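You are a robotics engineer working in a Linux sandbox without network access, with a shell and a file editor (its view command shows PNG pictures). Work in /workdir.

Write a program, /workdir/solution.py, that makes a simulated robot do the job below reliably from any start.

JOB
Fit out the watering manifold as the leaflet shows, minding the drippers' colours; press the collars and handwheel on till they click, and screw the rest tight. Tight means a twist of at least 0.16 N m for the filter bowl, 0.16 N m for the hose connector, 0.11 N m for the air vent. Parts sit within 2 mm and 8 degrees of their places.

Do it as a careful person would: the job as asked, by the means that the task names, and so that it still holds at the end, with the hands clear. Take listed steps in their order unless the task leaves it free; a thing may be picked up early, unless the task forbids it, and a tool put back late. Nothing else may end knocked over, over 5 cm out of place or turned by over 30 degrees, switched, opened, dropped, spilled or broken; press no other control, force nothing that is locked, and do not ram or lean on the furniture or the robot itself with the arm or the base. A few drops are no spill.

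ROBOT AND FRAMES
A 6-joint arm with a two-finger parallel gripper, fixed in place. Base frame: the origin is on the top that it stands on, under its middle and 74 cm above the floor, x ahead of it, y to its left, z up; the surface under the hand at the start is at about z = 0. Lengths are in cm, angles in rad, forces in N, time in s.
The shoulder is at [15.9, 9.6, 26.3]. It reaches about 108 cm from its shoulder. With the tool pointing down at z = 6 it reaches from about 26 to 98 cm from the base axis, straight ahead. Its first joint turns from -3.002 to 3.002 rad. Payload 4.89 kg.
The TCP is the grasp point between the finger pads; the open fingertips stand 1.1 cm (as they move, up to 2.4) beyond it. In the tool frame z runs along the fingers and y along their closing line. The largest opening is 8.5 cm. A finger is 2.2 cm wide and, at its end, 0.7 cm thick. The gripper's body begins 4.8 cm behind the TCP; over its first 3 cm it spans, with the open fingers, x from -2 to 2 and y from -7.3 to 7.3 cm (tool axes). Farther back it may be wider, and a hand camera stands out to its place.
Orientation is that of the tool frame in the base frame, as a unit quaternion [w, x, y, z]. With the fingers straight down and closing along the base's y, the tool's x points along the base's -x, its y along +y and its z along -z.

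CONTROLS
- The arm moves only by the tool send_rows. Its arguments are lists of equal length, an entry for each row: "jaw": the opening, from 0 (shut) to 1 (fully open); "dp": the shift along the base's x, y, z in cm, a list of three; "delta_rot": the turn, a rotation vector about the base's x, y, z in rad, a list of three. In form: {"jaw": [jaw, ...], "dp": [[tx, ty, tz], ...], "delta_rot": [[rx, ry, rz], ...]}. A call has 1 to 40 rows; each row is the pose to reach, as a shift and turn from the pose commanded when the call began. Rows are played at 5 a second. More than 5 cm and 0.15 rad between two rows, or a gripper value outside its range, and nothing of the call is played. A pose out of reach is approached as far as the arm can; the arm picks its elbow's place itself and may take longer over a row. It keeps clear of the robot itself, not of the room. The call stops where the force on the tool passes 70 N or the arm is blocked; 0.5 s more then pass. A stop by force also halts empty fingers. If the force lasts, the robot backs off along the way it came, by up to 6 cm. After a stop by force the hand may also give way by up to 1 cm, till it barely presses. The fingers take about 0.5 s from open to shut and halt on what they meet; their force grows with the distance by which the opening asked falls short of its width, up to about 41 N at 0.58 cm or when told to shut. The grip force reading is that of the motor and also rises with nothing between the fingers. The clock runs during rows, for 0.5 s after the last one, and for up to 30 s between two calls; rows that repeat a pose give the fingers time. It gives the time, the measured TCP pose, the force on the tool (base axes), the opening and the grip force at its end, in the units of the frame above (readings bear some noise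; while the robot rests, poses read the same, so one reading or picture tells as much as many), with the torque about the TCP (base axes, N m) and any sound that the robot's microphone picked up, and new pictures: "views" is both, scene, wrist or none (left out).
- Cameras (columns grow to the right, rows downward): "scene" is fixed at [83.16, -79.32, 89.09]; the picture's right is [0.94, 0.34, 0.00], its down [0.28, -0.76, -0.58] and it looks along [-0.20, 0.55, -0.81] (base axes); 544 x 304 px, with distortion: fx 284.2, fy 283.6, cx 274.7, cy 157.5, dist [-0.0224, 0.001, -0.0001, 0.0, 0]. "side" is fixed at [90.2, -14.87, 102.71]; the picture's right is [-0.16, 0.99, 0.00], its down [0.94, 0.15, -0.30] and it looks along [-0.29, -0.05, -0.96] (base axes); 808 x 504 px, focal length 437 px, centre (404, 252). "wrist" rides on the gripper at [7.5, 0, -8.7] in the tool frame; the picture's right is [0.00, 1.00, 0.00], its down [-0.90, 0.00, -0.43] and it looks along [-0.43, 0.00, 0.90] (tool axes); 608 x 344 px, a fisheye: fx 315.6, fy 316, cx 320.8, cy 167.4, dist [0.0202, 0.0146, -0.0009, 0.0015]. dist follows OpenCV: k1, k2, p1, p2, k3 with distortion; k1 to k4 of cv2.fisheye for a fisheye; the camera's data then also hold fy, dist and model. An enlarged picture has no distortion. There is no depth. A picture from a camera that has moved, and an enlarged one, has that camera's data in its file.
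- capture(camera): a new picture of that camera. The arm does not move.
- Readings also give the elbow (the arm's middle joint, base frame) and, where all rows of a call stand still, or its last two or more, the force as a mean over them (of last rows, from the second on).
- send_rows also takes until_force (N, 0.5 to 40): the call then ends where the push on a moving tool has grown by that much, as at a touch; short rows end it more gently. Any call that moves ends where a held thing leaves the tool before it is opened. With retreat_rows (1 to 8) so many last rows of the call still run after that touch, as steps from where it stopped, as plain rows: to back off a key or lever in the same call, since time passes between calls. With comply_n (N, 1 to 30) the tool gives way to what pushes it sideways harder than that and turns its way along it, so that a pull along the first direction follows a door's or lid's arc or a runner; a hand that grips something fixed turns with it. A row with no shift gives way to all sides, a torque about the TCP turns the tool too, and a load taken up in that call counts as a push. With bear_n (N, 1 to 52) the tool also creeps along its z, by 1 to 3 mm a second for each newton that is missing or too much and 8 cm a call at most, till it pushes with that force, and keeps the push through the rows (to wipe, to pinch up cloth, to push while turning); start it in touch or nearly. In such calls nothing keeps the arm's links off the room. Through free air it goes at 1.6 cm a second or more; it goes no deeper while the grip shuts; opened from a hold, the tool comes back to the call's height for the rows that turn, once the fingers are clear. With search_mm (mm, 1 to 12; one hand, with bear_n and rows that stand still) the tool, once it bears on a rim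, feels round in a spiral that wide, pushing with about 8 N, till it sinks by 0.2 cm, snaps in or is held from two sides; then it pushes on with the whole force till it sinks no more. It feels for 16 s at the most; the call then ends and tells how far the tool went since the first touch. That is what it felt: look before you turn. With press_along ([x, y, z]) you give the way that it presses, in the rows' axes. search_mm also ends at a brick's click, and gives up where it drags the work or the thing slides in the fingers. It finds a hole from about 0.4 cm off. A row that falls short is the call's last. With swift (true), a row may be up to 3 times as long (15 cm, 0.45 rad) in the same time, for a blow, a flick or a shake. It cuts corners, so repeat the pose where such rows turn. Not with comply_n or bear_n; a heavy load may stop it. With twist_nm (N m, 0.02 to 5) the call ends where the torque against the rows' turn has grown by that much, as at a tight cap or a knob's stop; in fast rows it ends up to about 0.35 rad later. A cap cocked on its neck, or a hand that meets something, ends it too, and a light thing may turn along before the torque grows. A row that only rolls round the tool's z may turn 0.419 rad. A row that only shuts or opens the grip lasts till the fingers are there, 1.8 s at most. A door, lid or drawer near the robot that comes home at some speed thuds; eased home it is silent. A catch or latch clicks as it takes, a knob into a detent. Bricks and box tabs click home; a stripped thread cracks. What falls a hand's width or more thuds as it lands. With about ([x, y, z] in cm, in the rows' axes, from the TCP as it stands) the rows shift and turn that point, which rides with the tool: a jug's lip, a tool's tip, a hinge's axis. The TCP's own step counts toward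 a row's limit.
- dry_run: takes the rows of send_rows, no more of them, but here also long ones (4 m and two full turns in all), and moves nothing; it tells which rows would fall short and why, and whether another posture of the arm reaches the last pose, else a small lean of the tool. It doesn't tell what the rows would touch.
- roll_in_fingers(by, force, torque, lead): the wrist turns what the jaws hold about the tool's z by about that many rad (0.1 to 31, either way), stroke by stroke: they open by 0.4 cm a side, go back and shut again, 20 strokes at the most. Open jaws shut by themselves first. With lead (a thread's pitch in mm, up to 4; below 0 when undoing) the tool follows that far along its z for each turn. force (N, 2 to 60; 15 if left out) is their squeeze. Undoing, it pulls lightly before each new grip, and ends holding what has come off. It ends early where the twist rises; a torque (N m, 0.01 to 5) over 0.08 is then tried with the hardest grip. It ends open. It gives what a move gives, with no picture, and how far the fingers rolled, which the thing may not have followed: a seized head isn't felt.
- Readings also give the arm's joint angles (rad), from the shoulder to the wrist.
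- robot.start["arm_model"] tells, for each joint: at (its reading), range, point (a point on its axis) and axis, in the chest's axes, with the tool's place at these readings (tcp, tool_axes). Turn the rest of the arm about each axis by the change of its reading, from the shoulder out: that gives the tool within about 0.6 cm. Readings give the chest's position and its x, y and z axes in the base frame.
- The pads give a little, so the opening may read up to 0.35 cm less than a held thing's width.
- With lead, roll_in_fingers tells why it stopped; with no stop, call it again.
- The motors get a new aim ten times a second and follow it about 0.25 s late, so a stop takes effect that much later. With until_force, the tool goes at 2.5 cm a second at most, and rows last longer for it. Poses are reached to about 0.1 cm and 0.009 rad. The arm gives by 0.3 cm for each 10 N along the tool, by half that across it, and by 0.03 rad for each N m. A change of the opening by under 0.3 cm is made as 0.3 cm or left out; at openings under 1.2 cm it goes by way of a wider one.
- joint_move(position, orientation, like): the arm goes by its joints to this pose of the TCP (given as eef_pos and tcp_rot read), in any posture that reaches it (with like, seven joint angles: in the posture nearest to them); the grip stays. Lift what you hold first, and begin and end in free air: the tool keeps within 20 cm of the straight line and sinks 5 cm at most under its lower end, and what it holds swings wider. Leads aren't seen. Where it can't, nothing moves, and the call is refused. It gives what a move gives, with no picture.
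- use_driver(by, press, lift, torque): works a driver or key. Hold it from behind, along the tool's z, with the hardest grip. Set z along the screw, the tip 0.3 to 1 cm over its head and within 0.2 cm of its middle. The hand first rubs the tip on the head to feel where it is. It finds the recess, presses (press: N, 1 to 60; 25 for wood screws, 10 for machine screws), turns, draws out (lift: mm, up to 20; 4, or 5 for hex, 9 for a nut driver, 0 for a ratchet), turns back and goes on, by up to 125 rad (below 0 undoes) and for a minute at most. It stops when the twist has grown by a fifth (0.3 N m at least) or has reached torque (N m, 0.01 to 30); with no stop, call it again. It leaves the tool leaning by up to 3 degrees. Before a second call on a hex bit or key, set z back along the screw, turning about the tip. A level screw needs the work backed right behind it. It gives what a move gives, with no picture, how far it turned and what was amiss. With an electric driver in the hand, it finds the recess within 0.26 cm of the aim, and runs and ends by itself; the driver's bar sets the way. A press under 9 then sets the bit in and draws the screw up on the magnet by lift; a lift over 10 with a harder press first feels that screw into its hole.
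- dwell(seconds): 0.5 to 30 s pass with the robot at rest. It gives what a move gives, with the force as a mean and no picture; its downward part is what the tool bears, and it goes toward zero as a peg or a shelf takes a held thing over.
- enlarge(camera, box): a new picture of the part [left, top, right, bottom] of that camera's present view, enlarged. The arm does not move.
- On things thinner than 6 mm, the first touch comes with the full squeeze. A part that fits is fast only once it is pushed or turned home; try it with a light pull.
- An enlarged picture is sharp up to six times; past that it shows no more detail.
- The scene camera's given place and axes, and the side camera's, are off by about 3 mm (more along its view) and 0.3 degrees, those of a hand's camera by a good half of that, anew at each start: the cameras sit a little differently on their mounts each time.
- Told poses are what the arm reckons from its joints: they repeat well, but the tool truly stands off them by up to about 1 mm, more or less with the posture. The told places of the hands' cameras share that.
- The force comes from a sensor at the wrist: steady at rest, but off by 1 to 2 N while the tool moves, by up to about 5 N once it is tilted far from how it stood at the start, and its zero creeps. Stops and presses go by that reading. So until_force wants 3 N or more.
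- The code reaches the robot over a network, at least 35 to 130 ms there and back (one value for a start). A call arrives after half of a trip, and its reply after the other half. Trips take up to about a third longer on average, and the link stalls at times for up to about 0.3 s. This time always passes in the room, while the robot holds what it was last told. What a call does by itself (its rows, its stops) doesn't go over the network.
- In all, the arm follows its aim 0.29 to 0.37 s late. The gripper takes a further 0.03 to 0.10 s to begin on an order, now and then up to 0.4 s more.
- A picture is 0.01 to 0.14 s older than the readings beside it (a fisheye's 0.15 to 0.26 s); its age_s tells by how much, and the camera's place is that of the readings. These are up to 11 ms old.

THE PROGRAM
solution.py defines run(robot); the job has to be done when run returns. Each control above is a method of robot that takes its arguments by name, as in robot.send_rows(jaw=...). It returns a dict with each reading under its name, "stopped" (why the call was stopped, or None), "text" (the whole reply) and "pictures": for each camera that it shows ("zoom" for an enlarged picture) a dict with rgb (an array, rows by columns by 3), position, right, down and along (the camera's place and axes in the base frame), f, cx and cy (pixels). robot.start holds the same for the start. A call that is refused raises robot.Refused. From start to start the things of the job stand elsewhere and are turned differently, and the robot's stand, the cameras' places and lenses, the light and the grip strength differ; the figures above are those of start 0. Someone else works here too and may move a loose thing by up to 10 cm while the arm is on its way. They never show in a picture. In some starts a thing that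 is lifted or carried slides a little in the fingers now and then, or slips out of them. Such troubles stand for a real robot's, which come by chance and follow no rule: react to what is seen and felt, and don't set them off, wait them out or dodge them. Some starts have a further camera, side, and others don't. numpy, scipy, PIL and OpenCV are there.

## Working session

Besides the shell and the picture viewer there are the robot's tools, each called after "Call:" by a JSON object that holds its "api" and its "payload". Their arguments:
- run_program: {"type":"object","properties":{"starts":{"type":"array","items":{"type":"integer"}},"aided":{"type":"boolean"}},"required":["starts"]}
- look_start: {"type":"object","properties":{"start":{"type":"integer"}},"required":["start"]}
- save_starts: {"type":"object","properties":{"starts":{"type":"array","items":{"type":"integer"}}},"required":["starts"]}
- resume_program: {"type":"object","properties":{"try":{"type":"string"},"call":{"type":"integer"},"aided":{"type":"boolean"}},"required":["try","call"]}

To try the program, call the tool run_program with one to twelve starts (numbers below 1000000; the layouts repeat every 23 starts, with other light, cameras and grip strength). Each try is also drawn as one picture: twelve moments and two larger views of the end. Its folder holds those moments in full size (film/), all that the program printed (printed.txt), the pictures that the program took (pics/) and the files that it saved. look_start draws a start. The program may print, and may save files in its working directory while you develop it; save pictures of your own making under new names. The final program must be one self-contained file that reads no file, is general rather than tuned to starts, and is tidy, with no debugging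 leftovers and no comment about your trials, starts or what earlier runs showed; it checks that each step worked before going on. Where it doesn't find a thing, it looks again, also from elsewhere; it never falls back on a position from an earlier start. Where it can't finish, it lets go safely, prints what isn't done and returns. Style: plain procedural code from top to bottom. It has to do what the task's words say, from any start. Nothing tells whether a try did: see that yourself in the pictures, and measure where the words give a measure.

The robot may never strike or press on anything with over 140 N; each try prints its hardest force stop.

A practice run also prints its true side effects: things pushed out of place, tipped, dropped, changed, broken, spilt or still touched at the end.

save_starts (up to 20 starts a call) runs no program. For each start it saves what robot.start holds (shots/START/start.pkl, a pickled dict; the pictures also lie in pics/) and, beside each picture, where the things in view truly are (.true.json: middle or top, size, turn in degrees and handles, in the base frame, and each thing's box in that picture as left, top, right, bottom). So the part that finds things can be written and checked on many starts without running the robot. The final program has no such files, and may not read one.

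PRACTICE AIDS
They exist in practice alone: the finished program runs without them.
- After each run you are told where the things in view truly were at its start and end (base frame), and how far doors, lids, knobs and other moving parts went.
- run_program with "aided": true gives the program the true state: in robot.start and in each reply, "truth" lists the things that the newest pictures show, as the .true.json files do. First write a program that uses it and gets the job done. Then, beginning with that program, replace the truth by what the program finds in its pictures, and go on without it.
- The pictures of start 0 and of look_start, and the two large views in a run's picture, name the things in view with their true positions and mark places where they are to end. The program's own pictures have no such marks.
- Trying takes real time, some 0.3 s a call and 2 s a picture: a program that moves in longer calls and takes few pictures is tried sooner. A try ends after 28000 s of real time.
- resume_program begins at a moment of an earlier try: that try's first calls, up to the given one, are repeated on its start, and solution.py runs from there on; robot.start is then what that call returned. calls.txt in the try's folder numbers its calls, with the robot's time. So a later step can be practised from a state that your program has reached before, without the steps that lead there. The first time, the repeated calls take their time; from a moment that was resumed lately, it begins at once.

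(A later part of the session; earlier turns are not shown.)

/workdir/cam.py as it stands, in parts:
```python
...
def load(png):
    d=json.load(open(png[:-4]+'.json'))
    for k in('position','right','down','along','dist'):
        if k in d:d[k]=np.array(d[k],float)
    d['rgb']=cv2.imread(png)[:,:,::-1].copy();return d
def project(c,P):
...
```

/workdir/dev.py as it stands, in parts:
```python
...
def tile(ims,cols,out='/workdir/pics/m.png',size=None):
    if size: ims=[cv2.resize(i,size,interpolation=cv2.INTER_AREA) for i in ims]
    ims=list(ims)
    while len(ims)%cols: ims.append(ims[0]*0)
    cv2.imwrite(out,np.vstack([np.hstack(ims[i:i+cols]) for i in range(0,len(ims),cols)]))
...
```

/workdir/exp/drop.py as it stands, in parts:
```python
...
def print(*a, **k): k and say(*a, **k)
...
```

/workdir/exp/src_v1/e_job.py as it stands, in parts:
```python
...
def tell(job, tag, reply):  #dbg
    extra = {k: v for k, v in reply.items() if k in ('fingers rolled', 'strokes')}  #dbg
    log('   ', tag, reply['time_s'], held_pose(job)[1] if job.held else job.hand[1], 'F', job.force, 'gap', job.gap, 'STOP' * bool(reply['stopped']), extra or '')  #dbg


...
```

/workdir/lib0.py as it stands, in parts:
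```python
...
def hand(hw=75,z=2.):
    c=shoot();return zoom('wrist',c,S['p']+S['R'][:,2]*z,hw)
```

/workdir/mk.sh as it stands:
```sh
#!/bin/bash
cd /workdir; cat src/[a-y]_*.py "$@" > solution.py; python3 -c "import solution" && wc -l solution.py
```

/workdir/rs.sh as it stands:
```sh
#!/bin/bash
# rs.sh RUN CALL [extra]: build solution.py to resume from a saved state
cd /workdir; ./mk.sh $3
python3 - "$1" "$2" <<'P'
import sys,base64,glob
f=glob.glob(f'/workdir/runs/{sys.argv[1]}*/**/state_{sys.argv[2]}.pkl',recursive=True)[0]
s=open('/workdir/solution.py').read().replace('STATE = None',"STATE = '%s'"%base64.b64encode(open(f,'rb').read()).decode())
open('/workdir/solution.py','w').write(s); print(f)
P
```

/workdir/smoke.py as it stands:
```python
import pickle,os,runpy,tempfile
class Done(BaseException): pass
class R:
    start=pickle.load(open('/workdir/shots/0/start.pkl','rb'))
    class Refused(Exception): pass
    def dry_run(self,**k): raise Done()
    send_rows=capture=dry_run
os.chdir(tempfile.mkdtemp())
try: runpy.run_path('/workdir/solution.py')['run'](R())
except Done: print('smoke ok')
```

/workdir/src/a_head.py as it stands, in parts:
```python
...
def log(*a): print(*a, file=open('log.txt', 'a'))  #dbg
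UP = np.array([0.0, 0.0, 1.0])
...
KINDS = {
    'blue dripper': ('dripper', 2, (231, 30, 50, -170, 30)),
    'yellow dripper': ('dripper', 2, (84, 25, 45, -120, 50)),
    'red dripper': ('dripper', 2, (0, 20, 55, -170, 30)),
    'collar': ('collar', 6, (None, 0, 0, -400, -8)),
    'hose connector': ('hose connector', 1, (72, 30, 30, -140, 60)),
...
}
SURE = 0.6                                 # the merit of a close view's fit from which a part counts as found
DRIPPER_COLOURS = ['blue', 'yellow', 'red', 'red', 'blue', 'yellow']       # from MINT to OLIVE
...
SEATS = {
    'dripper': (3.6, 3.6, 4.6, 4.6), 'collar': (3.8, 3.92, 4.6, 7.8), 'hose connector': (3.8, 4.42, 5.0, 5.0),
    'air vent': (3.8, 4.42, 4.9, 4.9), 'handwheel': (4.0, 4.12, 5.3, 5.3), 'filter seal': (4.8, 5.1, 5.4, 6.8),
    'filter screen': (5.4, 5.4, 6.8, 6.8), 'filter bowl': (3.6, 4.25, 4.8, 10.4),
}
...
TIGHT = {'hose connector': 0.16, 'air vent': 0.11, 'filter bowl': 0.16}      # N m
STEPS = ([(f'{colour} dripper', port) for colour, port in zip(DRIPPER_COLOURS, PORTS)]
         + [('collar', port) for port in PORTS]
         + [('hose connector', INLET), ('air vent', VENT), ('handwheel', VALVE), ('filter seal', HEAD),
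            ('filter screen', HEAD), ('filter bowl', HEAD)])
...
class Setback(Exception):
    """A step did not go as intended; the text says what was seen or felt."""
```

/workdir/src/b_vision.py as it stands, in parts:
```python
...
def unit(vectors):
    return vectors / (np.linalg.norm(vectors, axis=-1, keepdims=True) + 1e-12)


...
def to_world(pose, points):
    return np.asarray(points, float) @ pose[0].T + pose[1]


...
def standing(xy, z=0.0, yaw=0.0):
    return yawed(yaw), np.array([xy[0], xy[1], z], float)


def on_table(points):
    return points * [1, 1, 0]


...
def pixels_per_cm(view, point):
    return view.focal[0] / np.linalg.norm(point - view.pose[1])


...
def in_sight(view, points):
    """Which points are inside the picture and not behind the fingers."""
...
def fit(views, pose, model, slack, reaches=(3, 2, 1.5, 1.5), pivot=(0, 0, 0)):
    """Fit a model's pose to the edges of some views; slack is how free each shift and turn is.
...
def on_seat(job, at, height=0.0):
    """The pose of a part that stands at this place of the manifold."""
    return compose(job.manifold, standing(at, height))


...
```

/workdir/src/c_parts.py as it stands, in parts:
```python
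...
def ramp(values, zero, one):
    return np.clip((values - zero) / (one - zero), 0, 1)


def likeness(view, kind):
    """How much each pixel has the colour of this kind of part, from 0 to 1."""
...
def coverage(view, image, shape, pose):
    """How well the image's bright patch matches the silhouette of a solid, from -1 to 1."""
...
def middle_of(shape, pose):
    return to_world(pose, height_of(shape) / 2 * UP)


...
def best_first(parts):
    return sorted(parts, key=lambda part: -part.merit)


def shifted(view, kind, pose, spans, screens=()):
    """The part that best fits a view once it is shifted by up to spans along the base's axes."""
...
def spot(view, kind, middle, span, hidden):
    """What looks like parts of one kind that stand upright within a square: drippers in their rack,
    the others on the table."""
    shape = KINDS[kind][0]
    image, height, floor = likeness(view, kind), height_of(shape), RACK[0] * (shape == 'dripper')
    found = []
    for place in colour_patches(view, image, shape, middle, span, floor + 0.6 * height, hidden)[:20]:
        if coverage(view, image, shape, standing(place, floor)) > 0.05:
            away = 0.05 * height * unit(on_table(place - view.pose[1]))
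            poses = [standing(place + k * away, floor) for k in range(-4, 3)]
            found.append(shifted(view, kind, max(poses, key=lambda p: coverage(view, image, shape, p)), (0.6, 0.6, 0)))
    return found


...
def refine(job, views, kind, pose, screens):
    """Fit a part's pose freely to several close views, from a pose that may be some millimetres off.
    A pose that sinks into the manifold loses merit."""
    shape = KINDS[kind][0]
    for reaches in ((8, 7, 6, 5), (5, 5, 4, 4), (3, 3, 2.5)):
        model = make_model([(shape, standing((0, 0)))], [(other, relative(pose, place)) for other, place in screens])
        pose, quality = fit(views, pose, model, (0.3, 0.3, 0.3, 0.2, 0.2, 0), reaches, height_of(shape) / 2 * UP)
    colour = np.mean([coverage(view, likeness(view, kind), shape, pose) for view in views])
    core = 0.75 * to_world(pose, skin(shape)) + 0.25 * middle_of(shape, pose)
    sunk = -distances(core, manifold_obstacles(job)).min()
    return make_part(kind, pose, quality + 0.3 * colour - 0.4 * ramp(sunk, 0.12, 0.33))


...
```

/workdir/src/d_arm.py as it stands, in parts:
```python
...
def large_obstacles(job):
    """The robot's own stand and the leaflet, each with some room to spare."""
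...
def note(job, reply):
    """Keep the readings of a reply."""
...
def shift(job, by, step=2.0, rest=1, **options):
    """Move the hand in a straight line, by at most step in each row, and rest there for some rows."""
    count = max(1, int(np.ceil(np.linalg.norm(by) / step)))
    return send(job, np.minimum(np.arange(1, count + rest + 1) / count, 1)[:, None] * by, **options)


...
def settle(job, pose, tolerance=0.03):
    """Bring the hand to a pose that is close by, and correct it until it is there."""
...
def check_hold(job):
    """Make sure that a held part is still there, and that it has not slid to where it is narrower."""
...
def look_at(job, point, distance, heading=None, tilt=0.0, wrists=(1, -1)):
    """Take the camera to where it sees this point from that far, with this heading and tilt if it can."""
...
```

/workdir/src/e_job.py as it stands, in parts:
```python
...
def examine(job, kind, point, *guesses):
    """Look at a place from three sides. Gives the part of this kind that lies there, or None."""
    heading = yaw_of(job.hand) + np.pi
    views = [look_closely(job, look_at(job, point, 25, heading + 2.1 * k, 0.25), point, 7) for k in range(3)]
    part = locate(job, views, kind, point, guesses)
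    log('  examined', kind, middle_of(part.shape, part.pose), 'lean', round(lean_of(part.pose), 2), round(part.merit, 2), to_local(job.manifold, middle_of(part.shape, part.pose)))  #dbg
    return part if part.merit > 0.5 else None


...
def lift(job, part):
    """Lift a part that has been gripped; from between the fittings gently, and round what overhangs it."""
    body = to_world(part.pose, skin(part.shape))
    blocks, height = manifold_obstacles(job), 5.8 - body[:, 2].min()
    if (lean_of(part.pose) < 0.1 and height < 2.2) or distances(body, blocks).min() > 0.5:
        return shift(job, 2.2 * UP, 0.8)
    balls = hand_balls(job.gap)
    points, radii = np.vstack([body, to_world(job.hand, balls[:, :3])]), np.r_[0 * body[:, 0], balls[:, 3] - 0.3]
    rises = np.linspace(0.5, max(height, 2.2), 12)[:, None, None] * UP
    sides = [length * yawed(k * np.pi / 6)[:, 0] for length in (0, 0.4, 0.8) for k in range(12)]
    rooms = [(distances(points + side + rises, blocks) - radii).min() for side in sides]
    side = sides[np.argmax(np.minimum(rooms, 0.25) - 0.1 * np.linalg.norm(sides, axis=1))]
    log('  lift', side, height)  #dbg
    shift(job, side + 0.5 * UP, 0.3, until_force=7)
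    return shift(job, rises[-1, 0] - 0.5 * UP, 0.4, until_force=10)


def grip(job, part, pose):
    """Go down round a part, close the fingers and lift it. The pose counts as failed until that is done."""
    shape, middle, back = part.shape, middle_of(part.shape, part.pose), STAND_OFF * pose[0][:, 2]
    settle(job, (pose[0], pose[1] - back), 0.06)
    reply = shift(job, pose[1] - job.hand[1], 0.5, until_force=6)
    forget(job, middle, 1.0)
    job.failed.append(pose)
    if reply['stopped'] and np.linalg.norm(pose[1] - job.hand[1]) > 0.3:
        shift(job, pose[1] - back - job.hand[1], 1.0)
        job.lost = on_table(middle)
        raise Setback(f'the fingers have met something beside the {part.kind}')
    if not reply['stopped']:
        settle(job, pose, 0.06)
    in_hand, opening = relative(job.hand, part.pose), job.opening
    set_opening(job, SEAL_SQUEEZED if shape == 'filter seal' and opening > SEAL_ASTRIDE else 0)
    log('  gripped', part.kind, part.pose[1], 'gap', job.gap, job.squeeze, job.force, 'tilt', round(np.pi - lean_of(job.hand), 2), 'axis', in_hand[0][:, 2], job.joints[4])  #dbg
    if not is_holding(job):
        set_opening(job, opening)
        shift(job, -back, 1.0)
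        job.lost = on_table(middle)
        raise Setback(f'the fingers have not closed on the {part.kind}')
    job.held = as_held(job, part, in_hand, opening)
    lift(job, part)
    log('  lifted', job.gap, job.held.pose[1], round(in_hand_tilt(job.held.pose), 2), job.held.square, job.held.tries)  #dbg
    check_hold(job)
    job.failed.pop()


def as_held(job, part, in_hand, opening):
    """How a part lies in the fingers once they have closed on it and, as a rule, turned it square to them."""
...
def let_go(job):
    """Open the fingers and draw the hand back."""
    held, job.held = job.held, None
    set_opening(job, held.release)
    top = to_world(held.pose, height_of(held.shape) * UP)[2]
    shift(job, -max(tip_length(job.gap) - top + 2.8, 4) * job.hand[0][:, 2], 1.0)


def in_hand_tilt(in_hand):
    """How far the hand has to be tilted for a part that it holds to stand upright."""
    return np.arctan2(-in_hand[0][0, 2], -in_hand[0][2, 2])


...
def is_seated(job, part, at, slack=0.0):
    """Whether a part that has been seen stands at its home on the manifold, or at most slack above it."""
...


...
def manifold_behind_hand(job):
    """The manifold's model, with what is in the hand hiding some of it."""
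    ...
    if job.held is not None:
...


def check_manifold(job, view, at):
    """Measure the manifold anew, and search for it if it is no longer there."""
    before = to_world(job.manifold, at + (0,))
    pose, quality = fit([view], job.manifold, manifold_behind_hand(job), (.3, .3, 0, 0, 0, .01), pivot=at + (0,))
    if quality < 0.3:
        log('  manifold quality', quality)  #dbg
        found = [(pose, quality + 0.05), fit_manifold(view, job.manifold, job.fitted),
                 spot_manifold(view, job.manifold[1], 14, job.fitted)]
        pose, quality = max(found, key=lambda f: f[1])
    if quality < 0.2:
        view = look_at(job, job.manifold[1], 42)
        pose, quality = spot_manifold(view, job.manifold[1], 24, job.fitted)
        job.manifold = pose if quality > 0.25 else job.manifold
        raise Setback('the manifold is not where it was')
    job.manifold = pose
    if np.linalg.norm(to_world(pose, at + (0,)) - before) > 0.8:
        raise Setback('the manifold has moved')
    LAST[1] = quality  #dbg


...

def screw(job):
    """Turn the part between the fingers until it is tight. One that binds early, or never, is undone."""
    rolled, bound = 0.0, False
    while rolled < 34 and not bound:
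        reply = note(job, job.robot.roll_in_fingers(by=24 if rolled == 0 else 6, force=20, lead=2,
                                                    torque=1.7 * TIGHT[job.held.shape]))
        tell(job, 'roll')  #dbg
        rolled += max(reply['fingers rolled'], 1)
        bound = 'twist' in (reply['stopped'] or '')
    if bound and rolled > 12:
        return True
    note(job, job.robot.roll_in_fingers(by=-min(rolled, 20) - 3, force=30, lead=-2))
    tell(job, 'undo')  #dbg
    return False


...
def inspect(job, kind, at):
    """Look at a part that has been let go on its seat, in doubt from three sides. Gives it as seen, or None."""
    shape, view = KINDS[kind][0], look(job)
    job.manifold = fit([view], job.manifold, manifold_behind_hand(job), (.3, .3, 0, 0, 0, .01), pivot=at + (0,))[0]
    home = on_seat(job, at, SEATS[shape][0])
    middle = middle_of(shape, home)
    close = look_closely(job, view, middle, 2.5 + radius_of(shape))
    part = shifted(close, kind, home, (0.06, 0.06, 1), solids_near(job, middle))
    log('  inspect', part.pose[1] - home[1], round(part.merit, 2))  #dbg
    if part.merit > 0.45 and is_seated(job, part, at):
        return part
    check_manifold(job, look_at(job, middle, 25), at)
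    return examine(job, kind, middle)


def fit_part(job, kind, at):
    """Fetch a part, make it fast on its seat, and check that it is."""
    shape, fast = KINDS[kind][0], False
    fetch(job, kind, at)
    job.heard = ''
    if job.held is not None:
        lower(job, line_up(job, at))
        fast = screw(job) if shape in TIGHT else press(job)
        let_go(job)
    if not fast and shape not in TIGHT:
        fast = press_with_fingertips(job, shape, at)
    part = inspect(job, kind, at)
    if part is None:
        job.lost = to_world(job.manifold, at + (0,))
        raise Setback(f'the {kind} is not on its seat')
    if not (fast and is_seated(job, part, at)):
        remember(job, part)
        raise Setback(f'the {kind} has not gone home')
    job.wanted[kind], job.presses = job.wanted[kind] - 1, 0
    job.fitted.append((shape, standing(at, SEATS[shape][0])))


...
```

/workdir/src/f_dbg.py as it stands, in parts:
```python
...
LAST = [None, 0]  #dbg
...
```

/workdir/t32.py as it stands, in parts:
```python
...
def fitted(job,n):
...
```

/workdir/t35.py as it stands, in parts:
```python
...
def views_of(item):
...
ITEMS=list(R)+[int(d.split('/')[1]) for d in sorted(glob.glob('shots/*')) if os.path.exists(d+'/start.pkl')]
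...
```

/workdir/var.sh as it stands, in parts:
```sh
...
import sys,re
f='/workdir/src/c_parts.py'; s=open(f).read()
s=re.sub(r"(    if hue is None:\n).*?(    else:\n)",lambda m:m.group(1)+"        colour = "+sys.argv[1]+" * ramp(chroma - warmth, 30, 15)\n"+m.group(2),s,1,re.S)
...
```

```bash
cd /workdir && python3 - <<'E'
def sub(f,a,b):
    s=open(f).read(); assert s.count(a)==1,(f,a,s.count(a)); open(f,'w').write(s.replace(a,b))
C,E='src/c_parts.py','src/e_job.py'
sub(C,"0.4 * ramp(sunk, 0.12, 0.33)","0.8 * ramp(sunk, 0.12, 0.54)")
sub(C,"""            poses = [standing(place + k * away, floor) for k in range(-4, 3)]
            found.append(shifted(view, kind, max(poses, key=lambda p: coverage(view, image, shape, p)), (0.6, 0.6, 0)))
""","""            poses = [standing(place + k * away, floor) for k in range(-4, 3)]
            poses = poses[::2] if height >= 5 else [max(poses, key=lambda pose: coverage(view, image, shape, pose))]
            found.append(best_first(shifted(view, kind, pose, (0.6, 0.6, 0)) for pose in poses)[0])
""")
sub(E,"return part if part.merit > 0.5 else None","return part if part.merit > 0.55 else None")
sub(E,"        return shift(job, 2.2 * UP, 0.8)\n","        return shift(job, 2.2 * UP, 0.5, until_force=12)\n")
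sub(E,"""    settle(job, (pose[0], pose[1] - back), 0.06)
    reply = shift(""","""    settle(job, (pose[0], pose[1] - back), 0.06)
    unloaded = job.force[2]
    reply = shift(""")
sub(E,"""    job.held = as_held(job, part, in_hand, opening)
    lift(job, part)
    log('  lifted', job.gap, job.held.pose[1], round(in_hand_tilt(job.held.pose), 2), job.held.square, job.held.tries)  #dbg
    check_hold(job)
""","""    job.held, low = as_held(job, part, in_hand, opening), job.hand[1]
    lift(job, part)
    log('  lifted', job.gap, job.held.pose[1], round(in_hand_tilt(job.held.pose), 2), job.held.square, job.held.tries, 'load', round(unloaded - job.force[2], 1))  #dbg
    check_hold(job)
    if job.force[2] < unloaded - 6:
        shift(job, low - job.hand[1], 0.3, until_force=30)
        if shape in TIGHT and is_seated(job, part, STEPS[len(job.fitted)][1], 0.7):
            unscrew(job)
        let_go(job)
        job.lost = on_table(middle)
        raise Setback(f'the {part.kind} does not come free')
""")
sub(E,'''def check_manifold(job, view, at):
    """Measure the manifold anew, and search for it if it is no longer there."""
    before = to_world(job.manifold, at + (0,))
    pose, quality''','''def measure_manifold(job, view, at):
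    """Measure the manifold anew, most exactly at one seat. Tells whether the view shows it."""
    pose, quality''')
sub(E,'''    if quality < 0.2:
        view = look_at(job, job.manifold[1], 42)''','''    job.manifold = pose if quality > 0.2 else job.manifold
    LAST[1] = quality  #dbg
    return quality > 0.2


def check_manifold(job, view, at):
    """Make sure that a seat is still about where it was, and search for the manifold if it is gone."""
    before = to_world(job.manifold, at + (0,))
    if not measure_manifold(job, view, at):
        view = look_at(job, job.manifold[1], 42)''')
sub(E,'''    job.manifold = pose
    if np.linalg.norm(to_world(pose, at + (0,)) - before) > 0.8:
        raise Setback('the manifold has moved')
    LAST[1] = quality  #dbg
''','''    if np.linalg.norm(to_world(job.manifold, at + (0,)) - before) > 0.8:
        raise Setback('the manifold has moved')
''')
sub(E,'''def screw(job):''','''def unscrew(job):
    """Turn the part between the fingers back until it has come off its thread."""
    note(job, job.robot.roll_in_fingers(by=-25, force=30, lead=-2))
    tell(job, 'undo')  #dbg


def screw(job):''')
sub(E,'''    note(job, job.robot.roll_in_fingers(by=-min(rolled, 20) - 3, force=30, lead=-2))
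    tell(job, 'undo')  #dbg
    return False''','''    unscrew(job)
    return False''')
sub(E,'''    job.manifold = fit([view], job.manifold, manifold_behind_hand(job), (.3, .3, 0, 0, 0, .01), pivot=at + (0,))[0]
    home''','''    measure_manifold(job, view, at)
    home''')
sub(E,'''    check_manifold(job, look_at(job, middle, 25), at)
    return examine(job, kind, middle)''','''    measure_manifold(job, look_at(job, middle, 25), at)
    home = on_seat(job, at, SEATS[shape][0])
    return examine(job, kind, middle_of(shape, home), home)''')
sub(E,"    if not (fast and is_seated(job, part, at)):","    if not (fast and is_seated(job, part, at, 0.2 * (shape in TIGHT))):")
sub(E,"log('  inspect', part.pose[1] - home[1], round(part.merit, 2))","log('  inspect', part.pose[1] - home[1], round(part.merit, 2), round(LAST[1], 2))")
E
./mk.sh && python3 smoke.py; time OMP_NUM_THREADS=1 python3 t35.py
```

```text
2058 solution.py
smoke ok
blue dripper    n 216 missed 0 cov pct [0.76 0.78 0.87 0.92] [(0.77, 20038), (0.77, 20088), (0.78, 4), (0.78, 20040), (0.78, 20076), (0.79, 20055)]
yellow dripper  n 194 missed 0 cov pct [0.53 0.71 0.86 0.93] [(0.2, 16), (0.57, 20055), (0.58, 20107), (0.66, 17), (0.7, 20037), (0.7, 20112)]
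red dripper     n 177 missed 0 cov pct [0.78 0.84 0.95 0.98] [(0.62, 16), (0.78, 20), (0.81, 20107), (0.81, 20112), (0.82, 13), (0.84, 20055)]
collar          n 513 missed 0 cov pct [0.63 0.82 0.94 0.99] [(0.57, 20112), (0.66, 16), (0.7, 20107), (0.74, 20031), (0.79, 20078), (0.8, 1047)]
hose connector  n 73 missed 5 cov pct [0.53 0.66 0.84 0.99] [(0.5, 20089), (0.54, 20068), (0.55, 20074), (0.66, 20022), (0.66, 20043), (0.69, 20114)]
air vent        n 70 missed 0 cov pct [0.69 0.83 0.94 0.98] [(0.48, 20052), (0.78, 21), (0.84, 20054), (0.85, 1037), (0.85, 1057), (0.86, 1048)]
handwheel       n 57 missed 0 cov pct [0.95 0.97 1.   1.  ] [(0.95, 1041), (0.96, 20020), (0.97, 18), (0.97, 20018), (0.98, 20034), (0.98, 20052)]
filter seal     n 56 missed 0 cov pct [0.69 0.93 0.99 1.  ] [(0.71, 1047), (0.91, 20122), (0.94, 1041), (0.97, 1040), (0.98, 1037), (0.98, 1042)]
filter screen   n 85 missed 1 cov pct [0.63 0.66 0.77 0.9 ] [(0.65, 19), (0.66, 20052), (0.67, 20098), (0.68, 1047), (0.69, 1049), (0.7, 1037)]
filter bowl     n 59 missed 0 cov pct [0.84 0.87 0.91 0.93] [(0.84, 20052), (0.85, 20068), (0.87, 1040), (0.87, 20022), (0.87, 20089), (0.88, 1043)]
real	0m59.978s
user	1m54.165s
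sys	0m1.675s
```

```bash
cd /workdir && cat > t42.py <<'E'
from t35 import *
rows=pickle.load(open('rows.pkl','rb'))
bad=[x for x in rows if not(x[2] and x[3]>0.5)]
print([(x[0],x[1],x[2],round(x[3],2),round(x[4],2),x[5]) for x in bad])
ims=[]
for want,kind in sorted({(x[0],x[1]) for x in bad}):
    item=next(i for i in ITEMS if (i if isinstance(i,int) else i[0])==want)
    s,job,truth,views=views_of(item)
    for v in views:
        for k,xy in truth:
            shape=KINDS[k][0]; pose=standing(xy,0.6*(shape=='dripper')); m=middle_of(shape,pose)
            if k!=kind or not in_sight(v,m+np.array([[2.5,0,0],[-2.5,0,0],[0,2.5,0],[0,-2.5,0],[0,0,4]])).all() or pixels_per_cm(v,m)<5.5: continue
            f=spot(v,kind,m,6,large_obstacles(job))
            if any(p.merit>0.5 and np.linalg.norm(p.pose[1][:2]-xy)<1.2 for p in f): continue
            print(s,kind,[((p.pose[1]-pose[1]).round(1).tolist(),round(p.merit,2)) for p in f],unit(m-v.pose[1]))
            c=project(v,m); rgb=np.clip(np.exp(v.tone/100)-25,0,255).astype(np.uint8)[...,::-1]
            cr=lambda im:cv2.resize(cv2.getRectSubPix(im,(80,80),tuple(map(float,c))),(160,160))
            ims.append(np.hstack([cr(np.ascontiguousarray(rgb)),cr(cv2.cvtColor((255*likeness(v,kind)).astype(np.uint8),cv2.COLOR_GRAY2BGR))]))
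tile(ims,4)
E
python3 t42.py
```

```text
[(1049, 'filter screen', True, 0.48, 0.66, False), (1055, 'filter screen', True, 0.43, 0.62, True), (1055, 'filter screen', False, 0.99, 0.85, False), (11, 'hose connector', False, 0.76, 0.99, True), (13, 'yellow dripper', True, 0.49, 0.84, True), (16, 'yellow dripper', True, 0.43, 0.2, True), (20017, 'hose connector', False, 0.83, 0.99, True), (20028, 'hose connector', False, 0.76, 0.82, True), (20068, 'hose connector', True, 0.42, 0.54, True), (21, 'hose connector', False, 0.86, 0.82, True)]
11 hose connector [([-0.7, 1.4, 0.0], 0.58)] [ 0.444 -0.645 -0.622]
13 yellow dripper [([-0.5, -0.8, 0.0], 0.49), ([-1.6, -4.8, 0.0], 0.61)] [ 0.265  0.727 -0.634]
16 yellow dripper [([-4.3, -1.4, 0.0], 0.61), ([-0.3, 0.2, 0.0], 0.43)] [ 0.039  0.001 -0.999]
21 hose connector [([0.1, 1.7, 0.0], 0.63)] [ 0.042 -0.714 -0.699]
1049 filter screen [([-0.6, -0.3, -0.0], 0.48), ([6.8, -6.5, -0.0], 0.19)] [ 0.56   0.347 -0.752]
1055 filter screen [([4.0, -6.2, -0.0], 0.37), ([-1.0, -0.4, 0.0], 0.43), ([-2.1, 6.4, 0.0], 0.25)] [ 0.673  0.29  -0.681]
1055 filter screen [([-2.3, -0.6, -0.0], 0.29), ([-2.3, 6.2, 0.0], 0.22)] [ 0.673  0.29  -0.681]
20017 hose connector [([-1.2, 0.3, 0.0], 0.62)] [ 0.736 -0.192 -0.65 ]
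20028 hose connector [([-0.6, 1.3, 0.0], 0.63)] [ 0.382 -0.618 -0.687]
20068 hose connector [([0.4, 0.5, 0.0], 0.42)] [ 0.068 -0.167 -0.984]
```

View /workdir/pics/m.png

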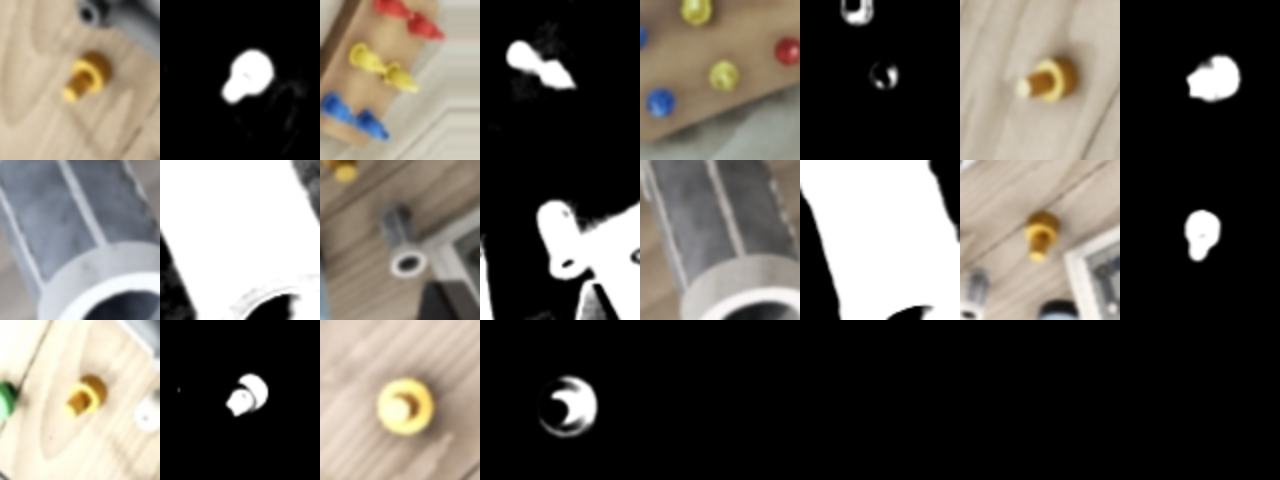

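```bash
cd /workdir && cat > ed.py <<'E'
def sub(f,a,b):
    s=open(f).read(); assert s.count(a)==1,(f,a,s.count(a)); open(f,'w').write(s.replace(a,b))
A,B,C,D,E=('/workdir/src/'+n+'.py' for n in ('a_head','b_vision','c_parts','d_arm','e_job'))
E
python3 - <<'E'
from ed import *
sub(C,"""            away = 0.05 * height * unit(on_table(place - view.pose[1]))
            poses = [standing(place + k * away, floor) for k in range(-4, 3)]
            poses = poses[::2] if height >= 5 else [max(poses, key=lambda pose: coverage(view, image, shape, pose))]
""","""            sight = (place - view.pose[1]) / (place - view.pose[1])[2]
            poses = [standing(place + share * height * sight, floor) for share in np.linspace(-0.4, 0.4, 9)]
            poses = [max(poses, key=lambda pose: coverage(view, image, shape, pose))] + poses[::2] * (height >= 5)
""")
E
time OMP_NUM_THREADS=1 python3 t35.py | cut -c1-70; python3 t42.py; time OMP_NUM_THREADS=1 python3 t37.py
```

```text
blue dripper    n 216 missed 0 cov pct [0.76 0.79 0.87 0.92] [(0.77, 2
yellow dripper  n 194 missed 1 cov pct [0.54 0.71 0.86 0.93] [(0.14, 1
red dripper     n 177 missed 0 cov pct [0.74 0.84 0.95 0.98] [(0.62, 1
collar          n 513 missed 0 cov pct [0.63 0.82 0.94 0.99] [(0.57, 2
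hose connector  n 73 missed 0 cov pct [0.52 0.66 0.85 0.99] [(0.5, 200
air vent        n 70 missed 0 cov pct [0.69 0.83 0.94 0.98] [(0.48, 20
handwheel       n 57 missed 0 cov pct [0.95 0.97 1.   1.  ] [(0.95, 10
filter seal     n 56 missed 0 cov pct [0.69 0.93 0.99 1.  ] [(0.71, 10
filter screen   n 85 missed 0 cov pct [0.65 0.73 0.85 0.93] [(0.66, 20
filter bowl     n 59 missed 0 cov pct [0.84 0.87 0.91 0.93] [(0.84, 20
[(16, 'yellow dripper', True, 0.4, 0.14, True), (20068, 'hose connector', True, 0.42, 0.52, True)]
16 yellow dripper [([-4.3, -1.4, 0.0], 0.6), ([-0.4, 0.2, 0.0], 0.4)] [ 0.039  0.001 -0.999]
20068 hose connector [([0.3, 0.5, 0.0], 0.42)] [ 0.068 -0.167 -0.984]
collar true [0.51 0.78 0.88 0.95]
air vent true [0.78 0.82 0.96 0.99]
filter screen true [0.47 0.68 0.96 1.03]
filter bowl true [0.46 0.56 0.77 0.85]
67
real	0m56.527s
user	1m45.779s
sys	0m1.117s

real	4m15.889s
user	7m57.389s
sys	0m4.696s
```

View /workdir/pics/m.png

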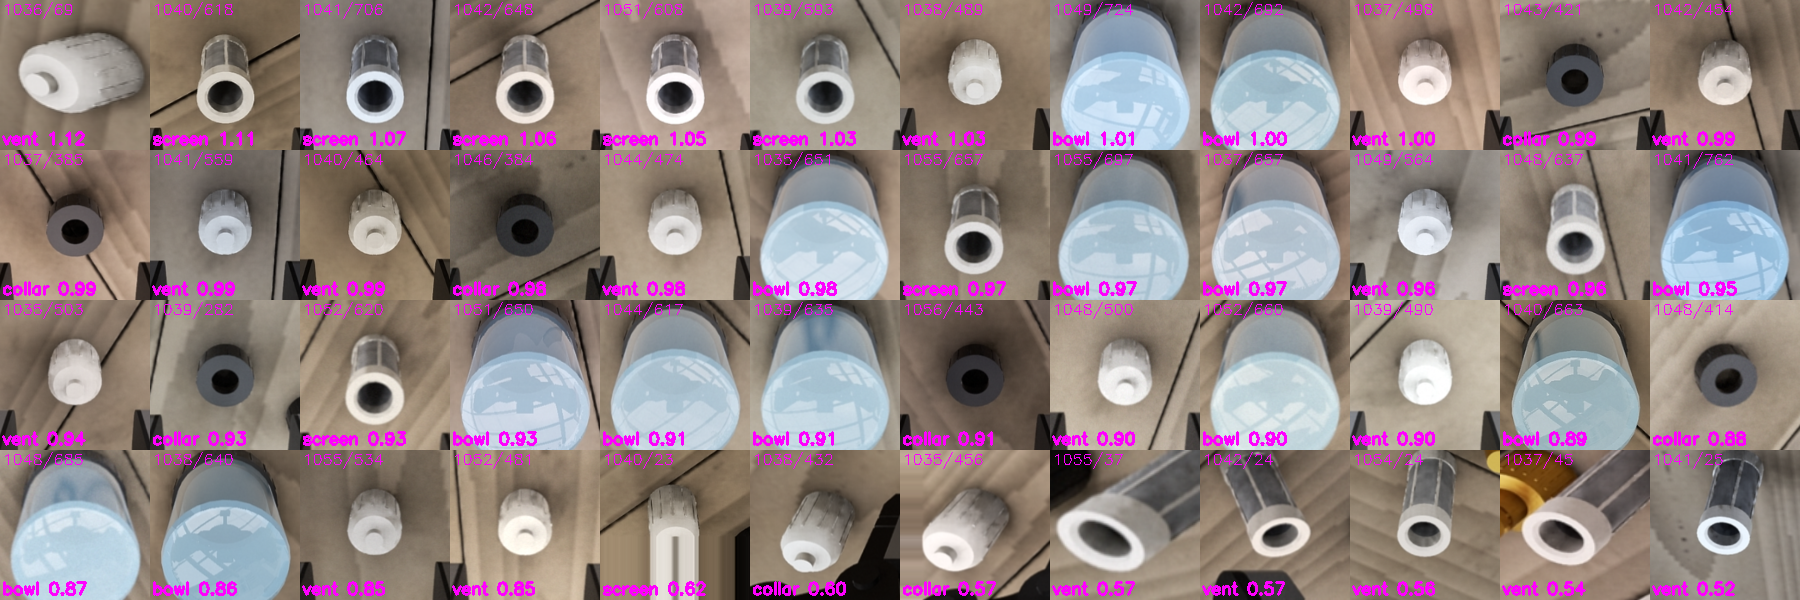

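```bash
cd /workdir && python3 - <<'E'
from ed import *
sub(A,"SURE = 0.6                                 #","SURE = 0.66                                #")
E
./mk.sh && python3 smoke.py; cat lg.sh
```

```text
2058 solution.py
smoke ok
#!/bin/bash
# lg.sh RUN 'regex of step numbers': compact log
grep -v "^    \(push\|off\|down\|roll\)\|^  seat\|heard snap\|stopped the held\|heard thud" runs/$1*/log.txt | awk -v re="^== ($2) " '/^== /{p=($0 ~ re)} p' | python3 -c "
import sys,re
run=[]
for l in sys.stdin:
    l=re.sub(r'(\d+\.\d\d)\d+',r'\1',re.sub(r' +',' ',l.rstrip())).replace('[ ','[').replace(' ]',']')
    if l.startswith(' suspect'): run.append(l.split()[-1]); continue
    if run: print(' suspects',' '.join(run)); run=[]
    if l.startswith(' held') and 'SLID' not in l: continue
    print(l[:190])
"
```

Call:
{"api": "run_program", "payload": {"starts": [1047,1048,1054]}}

```text
start 1047: the program ran to its end; ended at 1066 s after 584 calls; force stops 0; side effects: none; picture: runs/061_start1047/film.png
truly, at the start (base frame, cm): watering manifold middle [35.4, 9.2, 3.4], turned -46.0 degrees; blue dripper middle [22.2, 27.3, 2.7], turned -41.0 degrees; yellow dripper middle [19.0, 30.1, 2.7], turned -41.0 degrees; red dripper middle [15.8, 32.9, 2.7], turned -41.0 degrees; red dripper middle [18.7, 36.2, 2.7], turned -41.0 degrees; blue dripper middle [25.0, 30.6, 2.7], turned -41.0 degrees; yellow dripper middle [21.9, 33.4, 2.7], turned -41.0 degrees; filter seal middle [36.8, -11.5, 0.4], turned -69.0 degrees; filter screen middle [59.3, -3.8, 2.5], turned -73.0 degrees; locking collar middle [-1.2, 33.5, 0.8], turned -34.0 degrees; locking collar middle [2.0, 26.2, 0.8], turned -80.0 degrees; locking collar middle [8.3, 19.6, 0.8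], turned -20.0 degrees; locking collar middle [5.5, 36.2, 0.8], turned -24.0 degrees; locking collar middle [16.8, 23.0, 0.8], turned -48.0 degrees; locking collar middle [10.9, 15.4, 0.8], turned -48.0 degrees; filter bowl middle [63.0, 3.9, 3.9], turned -60.0 degrees
truly, at the end (base frame, cm): watering manifold middle [35.4, 9.2, 3.4], turned -46.0 degrees; blue dripper middle [37.3, 2.3, 5.7], turned -102.0 degrees; yellow dripper middle [40.3, -0.7, 5.7], turned -103.0 degrees; red dripper middle [34.4, 5.3, 5.7], turned -103.0 degrees; red dripper middle [31.5, 8.4, 5.7], turned -102.0 degrees; blue dripper middle [25.7, 14.4, 5.7], turned -72.0 degrees; yellow dripper middle [28.6, 11.4, 5.7], turned -88.0 degrees; filter seal middle [40.4, 10.2, 5.2], turned -30.0 degrees; filter screen middle [40.4, 10.2, 7.9], turned -59.0 degrees; locking collar middle [28.6, 11.4, 4.6], turned -95.0 degrees; locking collar middle [34.5, 5.4, 4.6], turned -169.0 degrees; locking collar middle [37.4, 2.4, 4.6], turned -95.0 degrees; locking collar middle [25.7, 14.4, 4.6], turned -54.0 degrees; locking collar middle [31.5, 8.4, 4.6], turned -93.0 degrees; locking collar middle [40.3, -0.7, 4.6], turned -139.0 degrees; filter bowl middle [40.4, 10.2, 7.5], turned 86.0 degrees
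The manifold is fitted out.
calls 584 time 1065.6

start 1048: the program ran to its end; ended at 1114 s after 613 calls; force stops 0; side effects: none; picture: runs/061_start1048/film.png
truly, at the start (base frame, cm): watering manifold middle [66.5, -30.5, 3.4], turned -32.0 degrees; blue dripper middle [56.7, 1.6, 2.7], turned -18.0 degrees; yellow dripper middle [52.7, 2.9, 2.7], turned -18.0 degrees; red dripper middle [48.7, 4.2, 2.7], turned -18.0 degrees; red dripper middle [50.1, 8.4, 2.7], turned -18.0 degrees; blue dripper middle [58.0, 5.8, 2.7], turned -18.0 degrees; yellow dripper middle [54.0, 7.1, 2.7], turned -18.0 degrees; filter seal middle [85.5, -47.5, 0.4], turned -66.0 degrees; filter screen middle [96.4, -31.1, 2.5], turned -39.0 degrees; locking collar middle [35.6, -2.6, 0.8], turned -52.0 degrees; locking collar middle [50.7, -16.5, 0.8], turned -73.0 degrees; locking collar middle [43.6, -30.6, 0.8], turned -27.0 degrees; locking collar middle [37.9, 2.4, 0.8], turned -57.0 degrees; locking collar middle [42.8, -11.9, 0.8], turned -12.0 degrees; locking collar middle [48.0, -6.2, 0.8], turned -27.0 degrees; filter bowl middle [95.8, -42.4, 3.9], turned -41.0 degrees
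truly, at the end (base frame, cm): watering manifold middle [66.5, -30.4, 3.4], turned -31.0 degrees; blue dripper middle [55.7, -27.9, 5.7], turned -50.0 degrees; yellow dripper middle [59.4, -30.1, 5.7], turned -49.0 degrees; red dripper middle [66.5, -34.4, 5.7], turned -50.0 degrees; red dripper middle [62.9, -32.3, 5.7], turned -50.0 degrees; blue dripper middle [70.0, -36.6, 5.7], turned -50.0 degrees; yellow dripper middle [73.6, -38.8, 5.7], turned -49.0 degrees; filter seal middle [71.1, -28.4, 5.2], turned -69.0 degrees; filter screen middle [71.1, -28.3, 7.9], turned 0.0 degrees; locking collar middle [73.7, -38.8, 4.6], turned -53.0 degrees; locking collar middle [62.9, -32.2, 4.6], turned -75.0 degrees; locking collar middle [59.4, -30.1, 4.6], turned -36.0 degrees; locking collar middle [70.1, -36.6, 4.6], turned -74.0 degrees; locking collar middle [66.5, -34.4, 4.6], turned -4.0 degrees; locking collar middle [55.8, -27.9, 4.6], turned -44.0 degrees; filter bowl middle [71.1, -28.3, 7.5], turned -41.0 degrees
The manifold is fitted out.
calls 613 time 1113.7

start 1054: the program ran to its end; ended at 1101 s after 588 calls; force stops 0; side effects: none; picture: runs/061_start1054/film.png
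truly, at the start (base frame, cm): watering manifold middle [32.7, 11.0, 3.4], turned -61.0 degrees; blue dripper middle [20.6, 30.7, 2.7], turned -48.0 degrees; yellow dripper middle [17.8, 33.8, 2.7], turned -48.0 degrees; red dripper middle [15.0, 36.9, 2.7], turned -48.0 degrees; red dripper middle [18.3, 39.9, 2.7], turned -48.0 degrees; blue dripper middle [23.9, 33.6, 2.7], turned -48.0 degrees; yellow dripper middle [21.1, 36.8, 2.7], turned -48.0 degrees; filter seal middle [41.5, -11.2, 0.4], turned -59.0 degrees; filter screen middle [53.1, 2.2, 2.5], turned -71.0 degrees; locking collar middle [6.3, 41.7, 0.8], turned -57.0 degrees; locking collar middle [13.8, 25.1, 0.8], turned -40.0 degrees; locking collar middle [-3.0, 16.9, 0.8], turned -33.0 degrees; locking collar middle [14.3, 45.4, 0.8], turned -56.0 degrees; locking collar middle [3.9, 23.7, 0.8], turned -26.0 degrees; locking collar middle [8.4, 28.7, 0.8], turned -6.0 degrees; filter bowl middle [60.5, -7.6, 3.9], turned -14.0 degrees
truly, at the end (base frame, cm): watering manifold middle [33.0, 11.5, 3.4], turned -60.0 degrees; blue dripper middle [33.3, 4.4, 5.7], turned -107.0 degrees; yellow dripper middle [35.4, 0.7, 5.7], turned -123.0 degrees; red dripper middle [31.1, 8.0, 5.7], turned -123.0 degrees; red dripper middle [29.0, 11.6, 5.7], turned -107.0 degrees; blue dripper middle [24.7, 18.8, 5.7], turned -78.0 degrees; yellow dripper middle [26.8, 15.2, 5.7], turned -93.0 degrees; filter seal middle [38.1, 11.1, 5.2], turned -33.0 degrees; filter screen middle [38.1, 11.1, 7.9], turned -55.0 degrees; locking collar middle [26.9, 15.2, 4.6], turned -130.0 degrees; locking collar middle [31.1, 7.9, 4.6], turned -100.0 degrees; locking collar middle [35.4, 0.7, 4.6], turned -149.0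 degrees; locking collar middle [24.8, 18.8, 4.6], turned 85.0 degrees; locking collar middle [33.3, 4.3, 4.6], turned -101.0 degrees; locking collar middle [29.0, 11.6, 4.6], turned -57.0 degrees; filter bowl middle [38.0, 11.2, 7.5], turned 5.0 degrees
The manifold is fitted out.
calls 588 time 1100.7
```

```bash
cd /workdir && grep -h "lifted" runs/061*/log.txt | awk '{print $NF}' | sort -n | uniq -c | tr '\n' ';'; echo; ./lg.sh 061_start1048 '15|16|17'; awk '/^== 17/{p=1} p' runs/061_start1054/log.txt | cut -c1-170
```

```text
      1 -0.6;      1 -0.4;      3 -0.3;      2 -0.1;      2 0.0;      3 0.1;      8 0.2;      1 0.3;      5 0.4;      9 0.5;      5 0.6;      6 0.7;      4 0.8;      3 0.9;      1 1.0;      2 1.3;      1 1.4;      1 1.5;      2 1.6;
== 15 ('fit_part', 'filter seal') call 468 t 817.1
 approach 2.3 5.2 0.05
 again 1.0 1.02 [-0.07 -0.00 0.] False
 gripped filter seal [85.46 -47.61 0.] gap 2.83 4.4 [0.27 -0.8 1.23] tilt 0.17 axis [0.15 -0.00 -0.98] 1.41
 lifted 2.83 [-0.85 0. 2.61] -0.16 True 3 load 0.0
 set down [45.00 -18.01 -0.22] lean 0.0 tilt 0.15 low -0.24 0.0
 approach 0.0 5.6 0.05
 again 1.08 1.1 [-0.02 -0.01 0.] False
 gripped filter seal [44.98 -18.02 0.] gap 2.83 4.5 [-0.06 0.02 0.76] tilt 0.0 axis [-0.00 0.00 -1.] 1.56
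 lifted 2.83 [-0.00 0. 2.5] 0.0 True 0 load 0.2
 inspect [0.04 -0.06 0.05] 1.02 0.42
== 16 ('fit_part', 'filter screen') call 514 t 883.7
 approach 2.6 3.8 0.05
 again 0.94 0.94 [-0.06 -0.06 0.] False
 gripped filter screen [96.38 -31.24 0.] gap 2.36 44.3 [1.91 -1.28 -1.2] tilt 0.8 axis [0.71 -0.00 -0.69] 0.76
 lifted 2.36 [-2.94 0. 4.57] -0.8 True 3 load 0.4
 set down [47.93 -15.02 0.01] lean 0.0 tilt 0.8 low 0.02 0.0
 approach 0.0 4.2 0.05
 again 0.96 0.96 [0.00 0.03 0.] False
 gripped filter screen [47.93 -14.98 0.] gap 2.36 43.9 [-0.09 0.03 0.96] tilt 0.0 axis [0.00 0.00 -1.] 1.56
 lifted 2.36 [-0. -0. 5.57] -0.0 True 0 load 0.1
 inspect [0.06 -0.01 0.05] 0.75 0.44
== 17 ('fit_part', 'filter bowl') call 562 t 952.6
 approach 1.4 6.6 0.05
 again 0.72 0.47 [-0.03 0.02 0.] False
 gripped filter bowl [95.78 -42.45 0.] gap 4.71 43.6 [-1.69 -1.66 2.17] tilt 0.48 axis [-0.46 0.00 -0.88] 1.76
 lifted 4.71 [2.54 -0. 6.59] 0.48 True 3 load 1.3
 set down [48.03 -11.96 0.07] lean 0.0 tilt 0.48 low 0.07 0.0
 approach 0.0 6.6 0.05
 again 0.93 0.53 [0.02 0.00 0.] False
 gripped filter bowl [48.05 -11.95 0.] gap 4.81 43.5 [0.2 -0.01 0.7] tilt 0.0 axis [-0.00 -0.00 -1.] 1.57
 lifted 4.81 [0.02 0. 6.32] 0.0 True 0 load 0.9
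 inspect [0.06 -0.02 0.06] 0.68 0.41
== 17 ('fit_part', 'filter bowl') call 544 t 953.6
  approach 0.0 6.6 0.05
  again 0.96 0.53 [ 0.012 -0.082 -0.   ] False
  gripped filter bowl [60.437 -7.634 -0.   ] gap 4.67 43.6 [-0.27 -0.41  0.32] tilt 0.0 axis [ 0.  0. -1.] -1.571
  lifted 4.67 [0.033 0.    6.39 ] -0.0 True 0 load 1.6
  seat [37.787 10.532  0.   ] 0.56 [-0.059 -0.005 -0.   ] 0.56
  held [0.033 0.    6.39 ] [([-0.04, -0.02, 6.39], -0.0, 0.74), ([-0.04, -0.02, 6.39], -0.0, 0.74)] 
    down 992.5 [37.776 10.543  5.23 ] F [ 0.2 -0.7 -0.9] gap 4.67  
    push 10 1000.7 [37.756 10.543  4.14 ] F [-0.4 -1.3  2.3] gap 4.67 STOP 
    off [0.014 0.008]
    roll 1067.1 [38.24  11.188  3.83 ] F [-0.83 -1.13 -0.93] gap 6.88  {'fingers rolled': 17.628, 'strokes': 7}
    roll 1090.3 [37.941 11.198  3.861] F [ 0.13 -0.32 -0.14] gap 6.88 STOP {'fingers rolled': 0.681, 'strokes': 2}
  manifold quality 0.19464551096936125
  inspect [-0.005 -0.013 -0.002] 0.68 0.45
== 18 ('withdraw',) call 584 t 1094.3
```

```bash
cd /workdir && cat > t43.py <<'E'
import glob,re,sys,numpy as np
for f in sorted(glob.glob('runs/0*/log.txt')):
    if int(f[5:8])<int(sys.argv[1]): continue
    last=None; out=[]
    for l in open(f):
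        if l.startswith('=='): step=l.split()[1]
        m=re.match(r'\s+(push \d+|roll|search) [\d.]+ \[([^\]]*)\]',l)
        if m:
            p=np.array(m[2].split(),float)
            if m[1]=='roll' and last is not None and np.linalg.norm((p-last)[:2])>0.15: out.append((step,round(float(np.linalg.norm((p-last)[:2])),2),'STOP' in l,l.split('rolled')[-1].strip()[2:]))
            last=p
    if out: print(f.split('/')[1],int(f.split('start')[1].split('/')[0])%23,out)
E
python3 t43.py 10; grep -n "roll" runs/061_start1054/calls.txt
```

```text
025_start461 1 [('17', 0.25, True, " 3.159, 'strokes': 4}")]
028_start465 5 [('17', 0.16, False, " 17.453, 'strokes': 6}")]
030_start466 6 [('17', 0.27, False, " 18.151, 'strokes': 7}"), ('17', 0.25, True, " 0.332, 'strokes': 2}")]
033_start494 11 [('17', 0.19, False, " 15.708, 'strokes': 6}"), ('17', 0.27, True, " 3.159, 'strokes': 4}")]
036_start498 15 [('17', 0.15, True, " 3.473, 'strokes': 4}")]
036_start501 18 [('17', 0.27, True, " 0.663, 'strokes': 2}")]
036_start502 19 [('12', 0.23, True, " 0.244, 'strokes': 2}")]
036_start504 21 [('17', 0.17, False, " 17.453, 'strokes': 7}")]
040_start1017 5 [('13', 0.18, True, " 18.762, 'strokes': 8}")]
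040_start1019 7 [('17', 0.18, True, " 18.448, 'strokes': 8}")]
040_start1020 8 [('13', 0.16, False, " 17.802, 'strokes': 7}"), ('13', 0.19, True, " 0.681, 'strokes': 2}"), ('17', 0.36, False, " 19.199, 'strokes': 7}")]
040_start1022 10 [('12', 0.16, True, " 0.681, 'strokes': 2}")]
040_start1023 11 [('17', 0.16, False, " 16.581, 'strokes': 6}")]
042_start1025 13 [('17', 0.17, False, " 15.533, 'strokes': 6}"), ('17', 0.17, True, " 3.159, 'strokes': 4}")]
042_start1028 16 [('17', 0.19, False, " 17.279, 'strokes': 6}")]
042_start1029 17 [('12', 0.16, False, " 17.279, 'strokes': 7}"), ('13', 0.19, False, " 17.977, 'strokes': 7}"), ('17', 0.23, True, " 0.314, 'strokes': 2}")]
042_start1030 18 [('17', 0.17, False, " 18.5, 'strokes': 7}"), ('17', 0.19, True, " 0.14, 'strokes': 2}")]
042_start1032 20 [('12', 0.16, True, " 18.588, 'strokes': 8}"), ('17', 0.16, False, " 18.675, 'strokes': 7}"), ('17', 0.17, True, " 0.0, 'strokes': 2}")]
042_start1034 22 [('17', 0.22, False, " 18.151, 'strokes': 7}"), ('17', 0.24, True, " 0.297, 'strokes': 2}")]
057_start1048 13 [('13', 0.15, True, " 1.85, 'strokes': 3}"), ('17', 0.16, True, " 1.257, 'strokes': 3}")]
061_start1054 19 [('17', 0.81, False, " 17.628, 'strokes': 7}"), ('17', 0.3, True, " 0.681, 'strokes': 2}")]
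418:418 691.6 s roll_in_fingers
443:443 786.2 s roll_in_fingers
444:444 810.9 s roll_in_fingers
579:579 1067.1 s roll_in_fingers
580:580 1090.3 s roll_in_fingers
```

```bash
cd /workdir && ls exp; cat > exp/redo.py <<'E'

_restore = restore
def restore(job):
    _restore(job)
    kind = STEPS[len(job.fitted) - 1][0]
    job.fitted.pop(); job.wanted[kind] += 1
    job.lost = to_world(job.manifold, STEPS[len(job.fitted)][1] + (0,))
    del STEPS[len(job.fitted) + 1:]
    return True
E
./rs.sh 061_start1054 584 exp/redo.py; grep "^==" runs/061_start1047/log.txt | tail -9
```

```text
body.py
close.py
collect.py
drop.py
flip.py
hand.py
leaf.py
one.py
seal.py
seal2.py
src_v1
strip.py
survey2.py
touch.py
undo.py
wall.py
weigh.py
2067 solution.py
/workdir/runs/061_start1054/state_584.pkl
== 10 ('fit_part', 'collar') call 325 t 447.7
== 11 ('fit_part', 'collar') call 350 t 484.1
== 12 ('fit_part', 'hose connector') call 399 t 558.2
== 13 ('fit_part', 'air vent') call 429 t 676.1
== 14 ('fit_part', 'handwheel') call 455 t 791.1
== 15 ('fit_part', 'filter seal') call 484 t 831.0
== 16 ('fit_part', 'filter screen') call 518 t 884.7
== 17 ('fit_part', 'filter bowl') call 545 t 919.9
== 18 ('withdraw',) call 580 t 1061.3
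```

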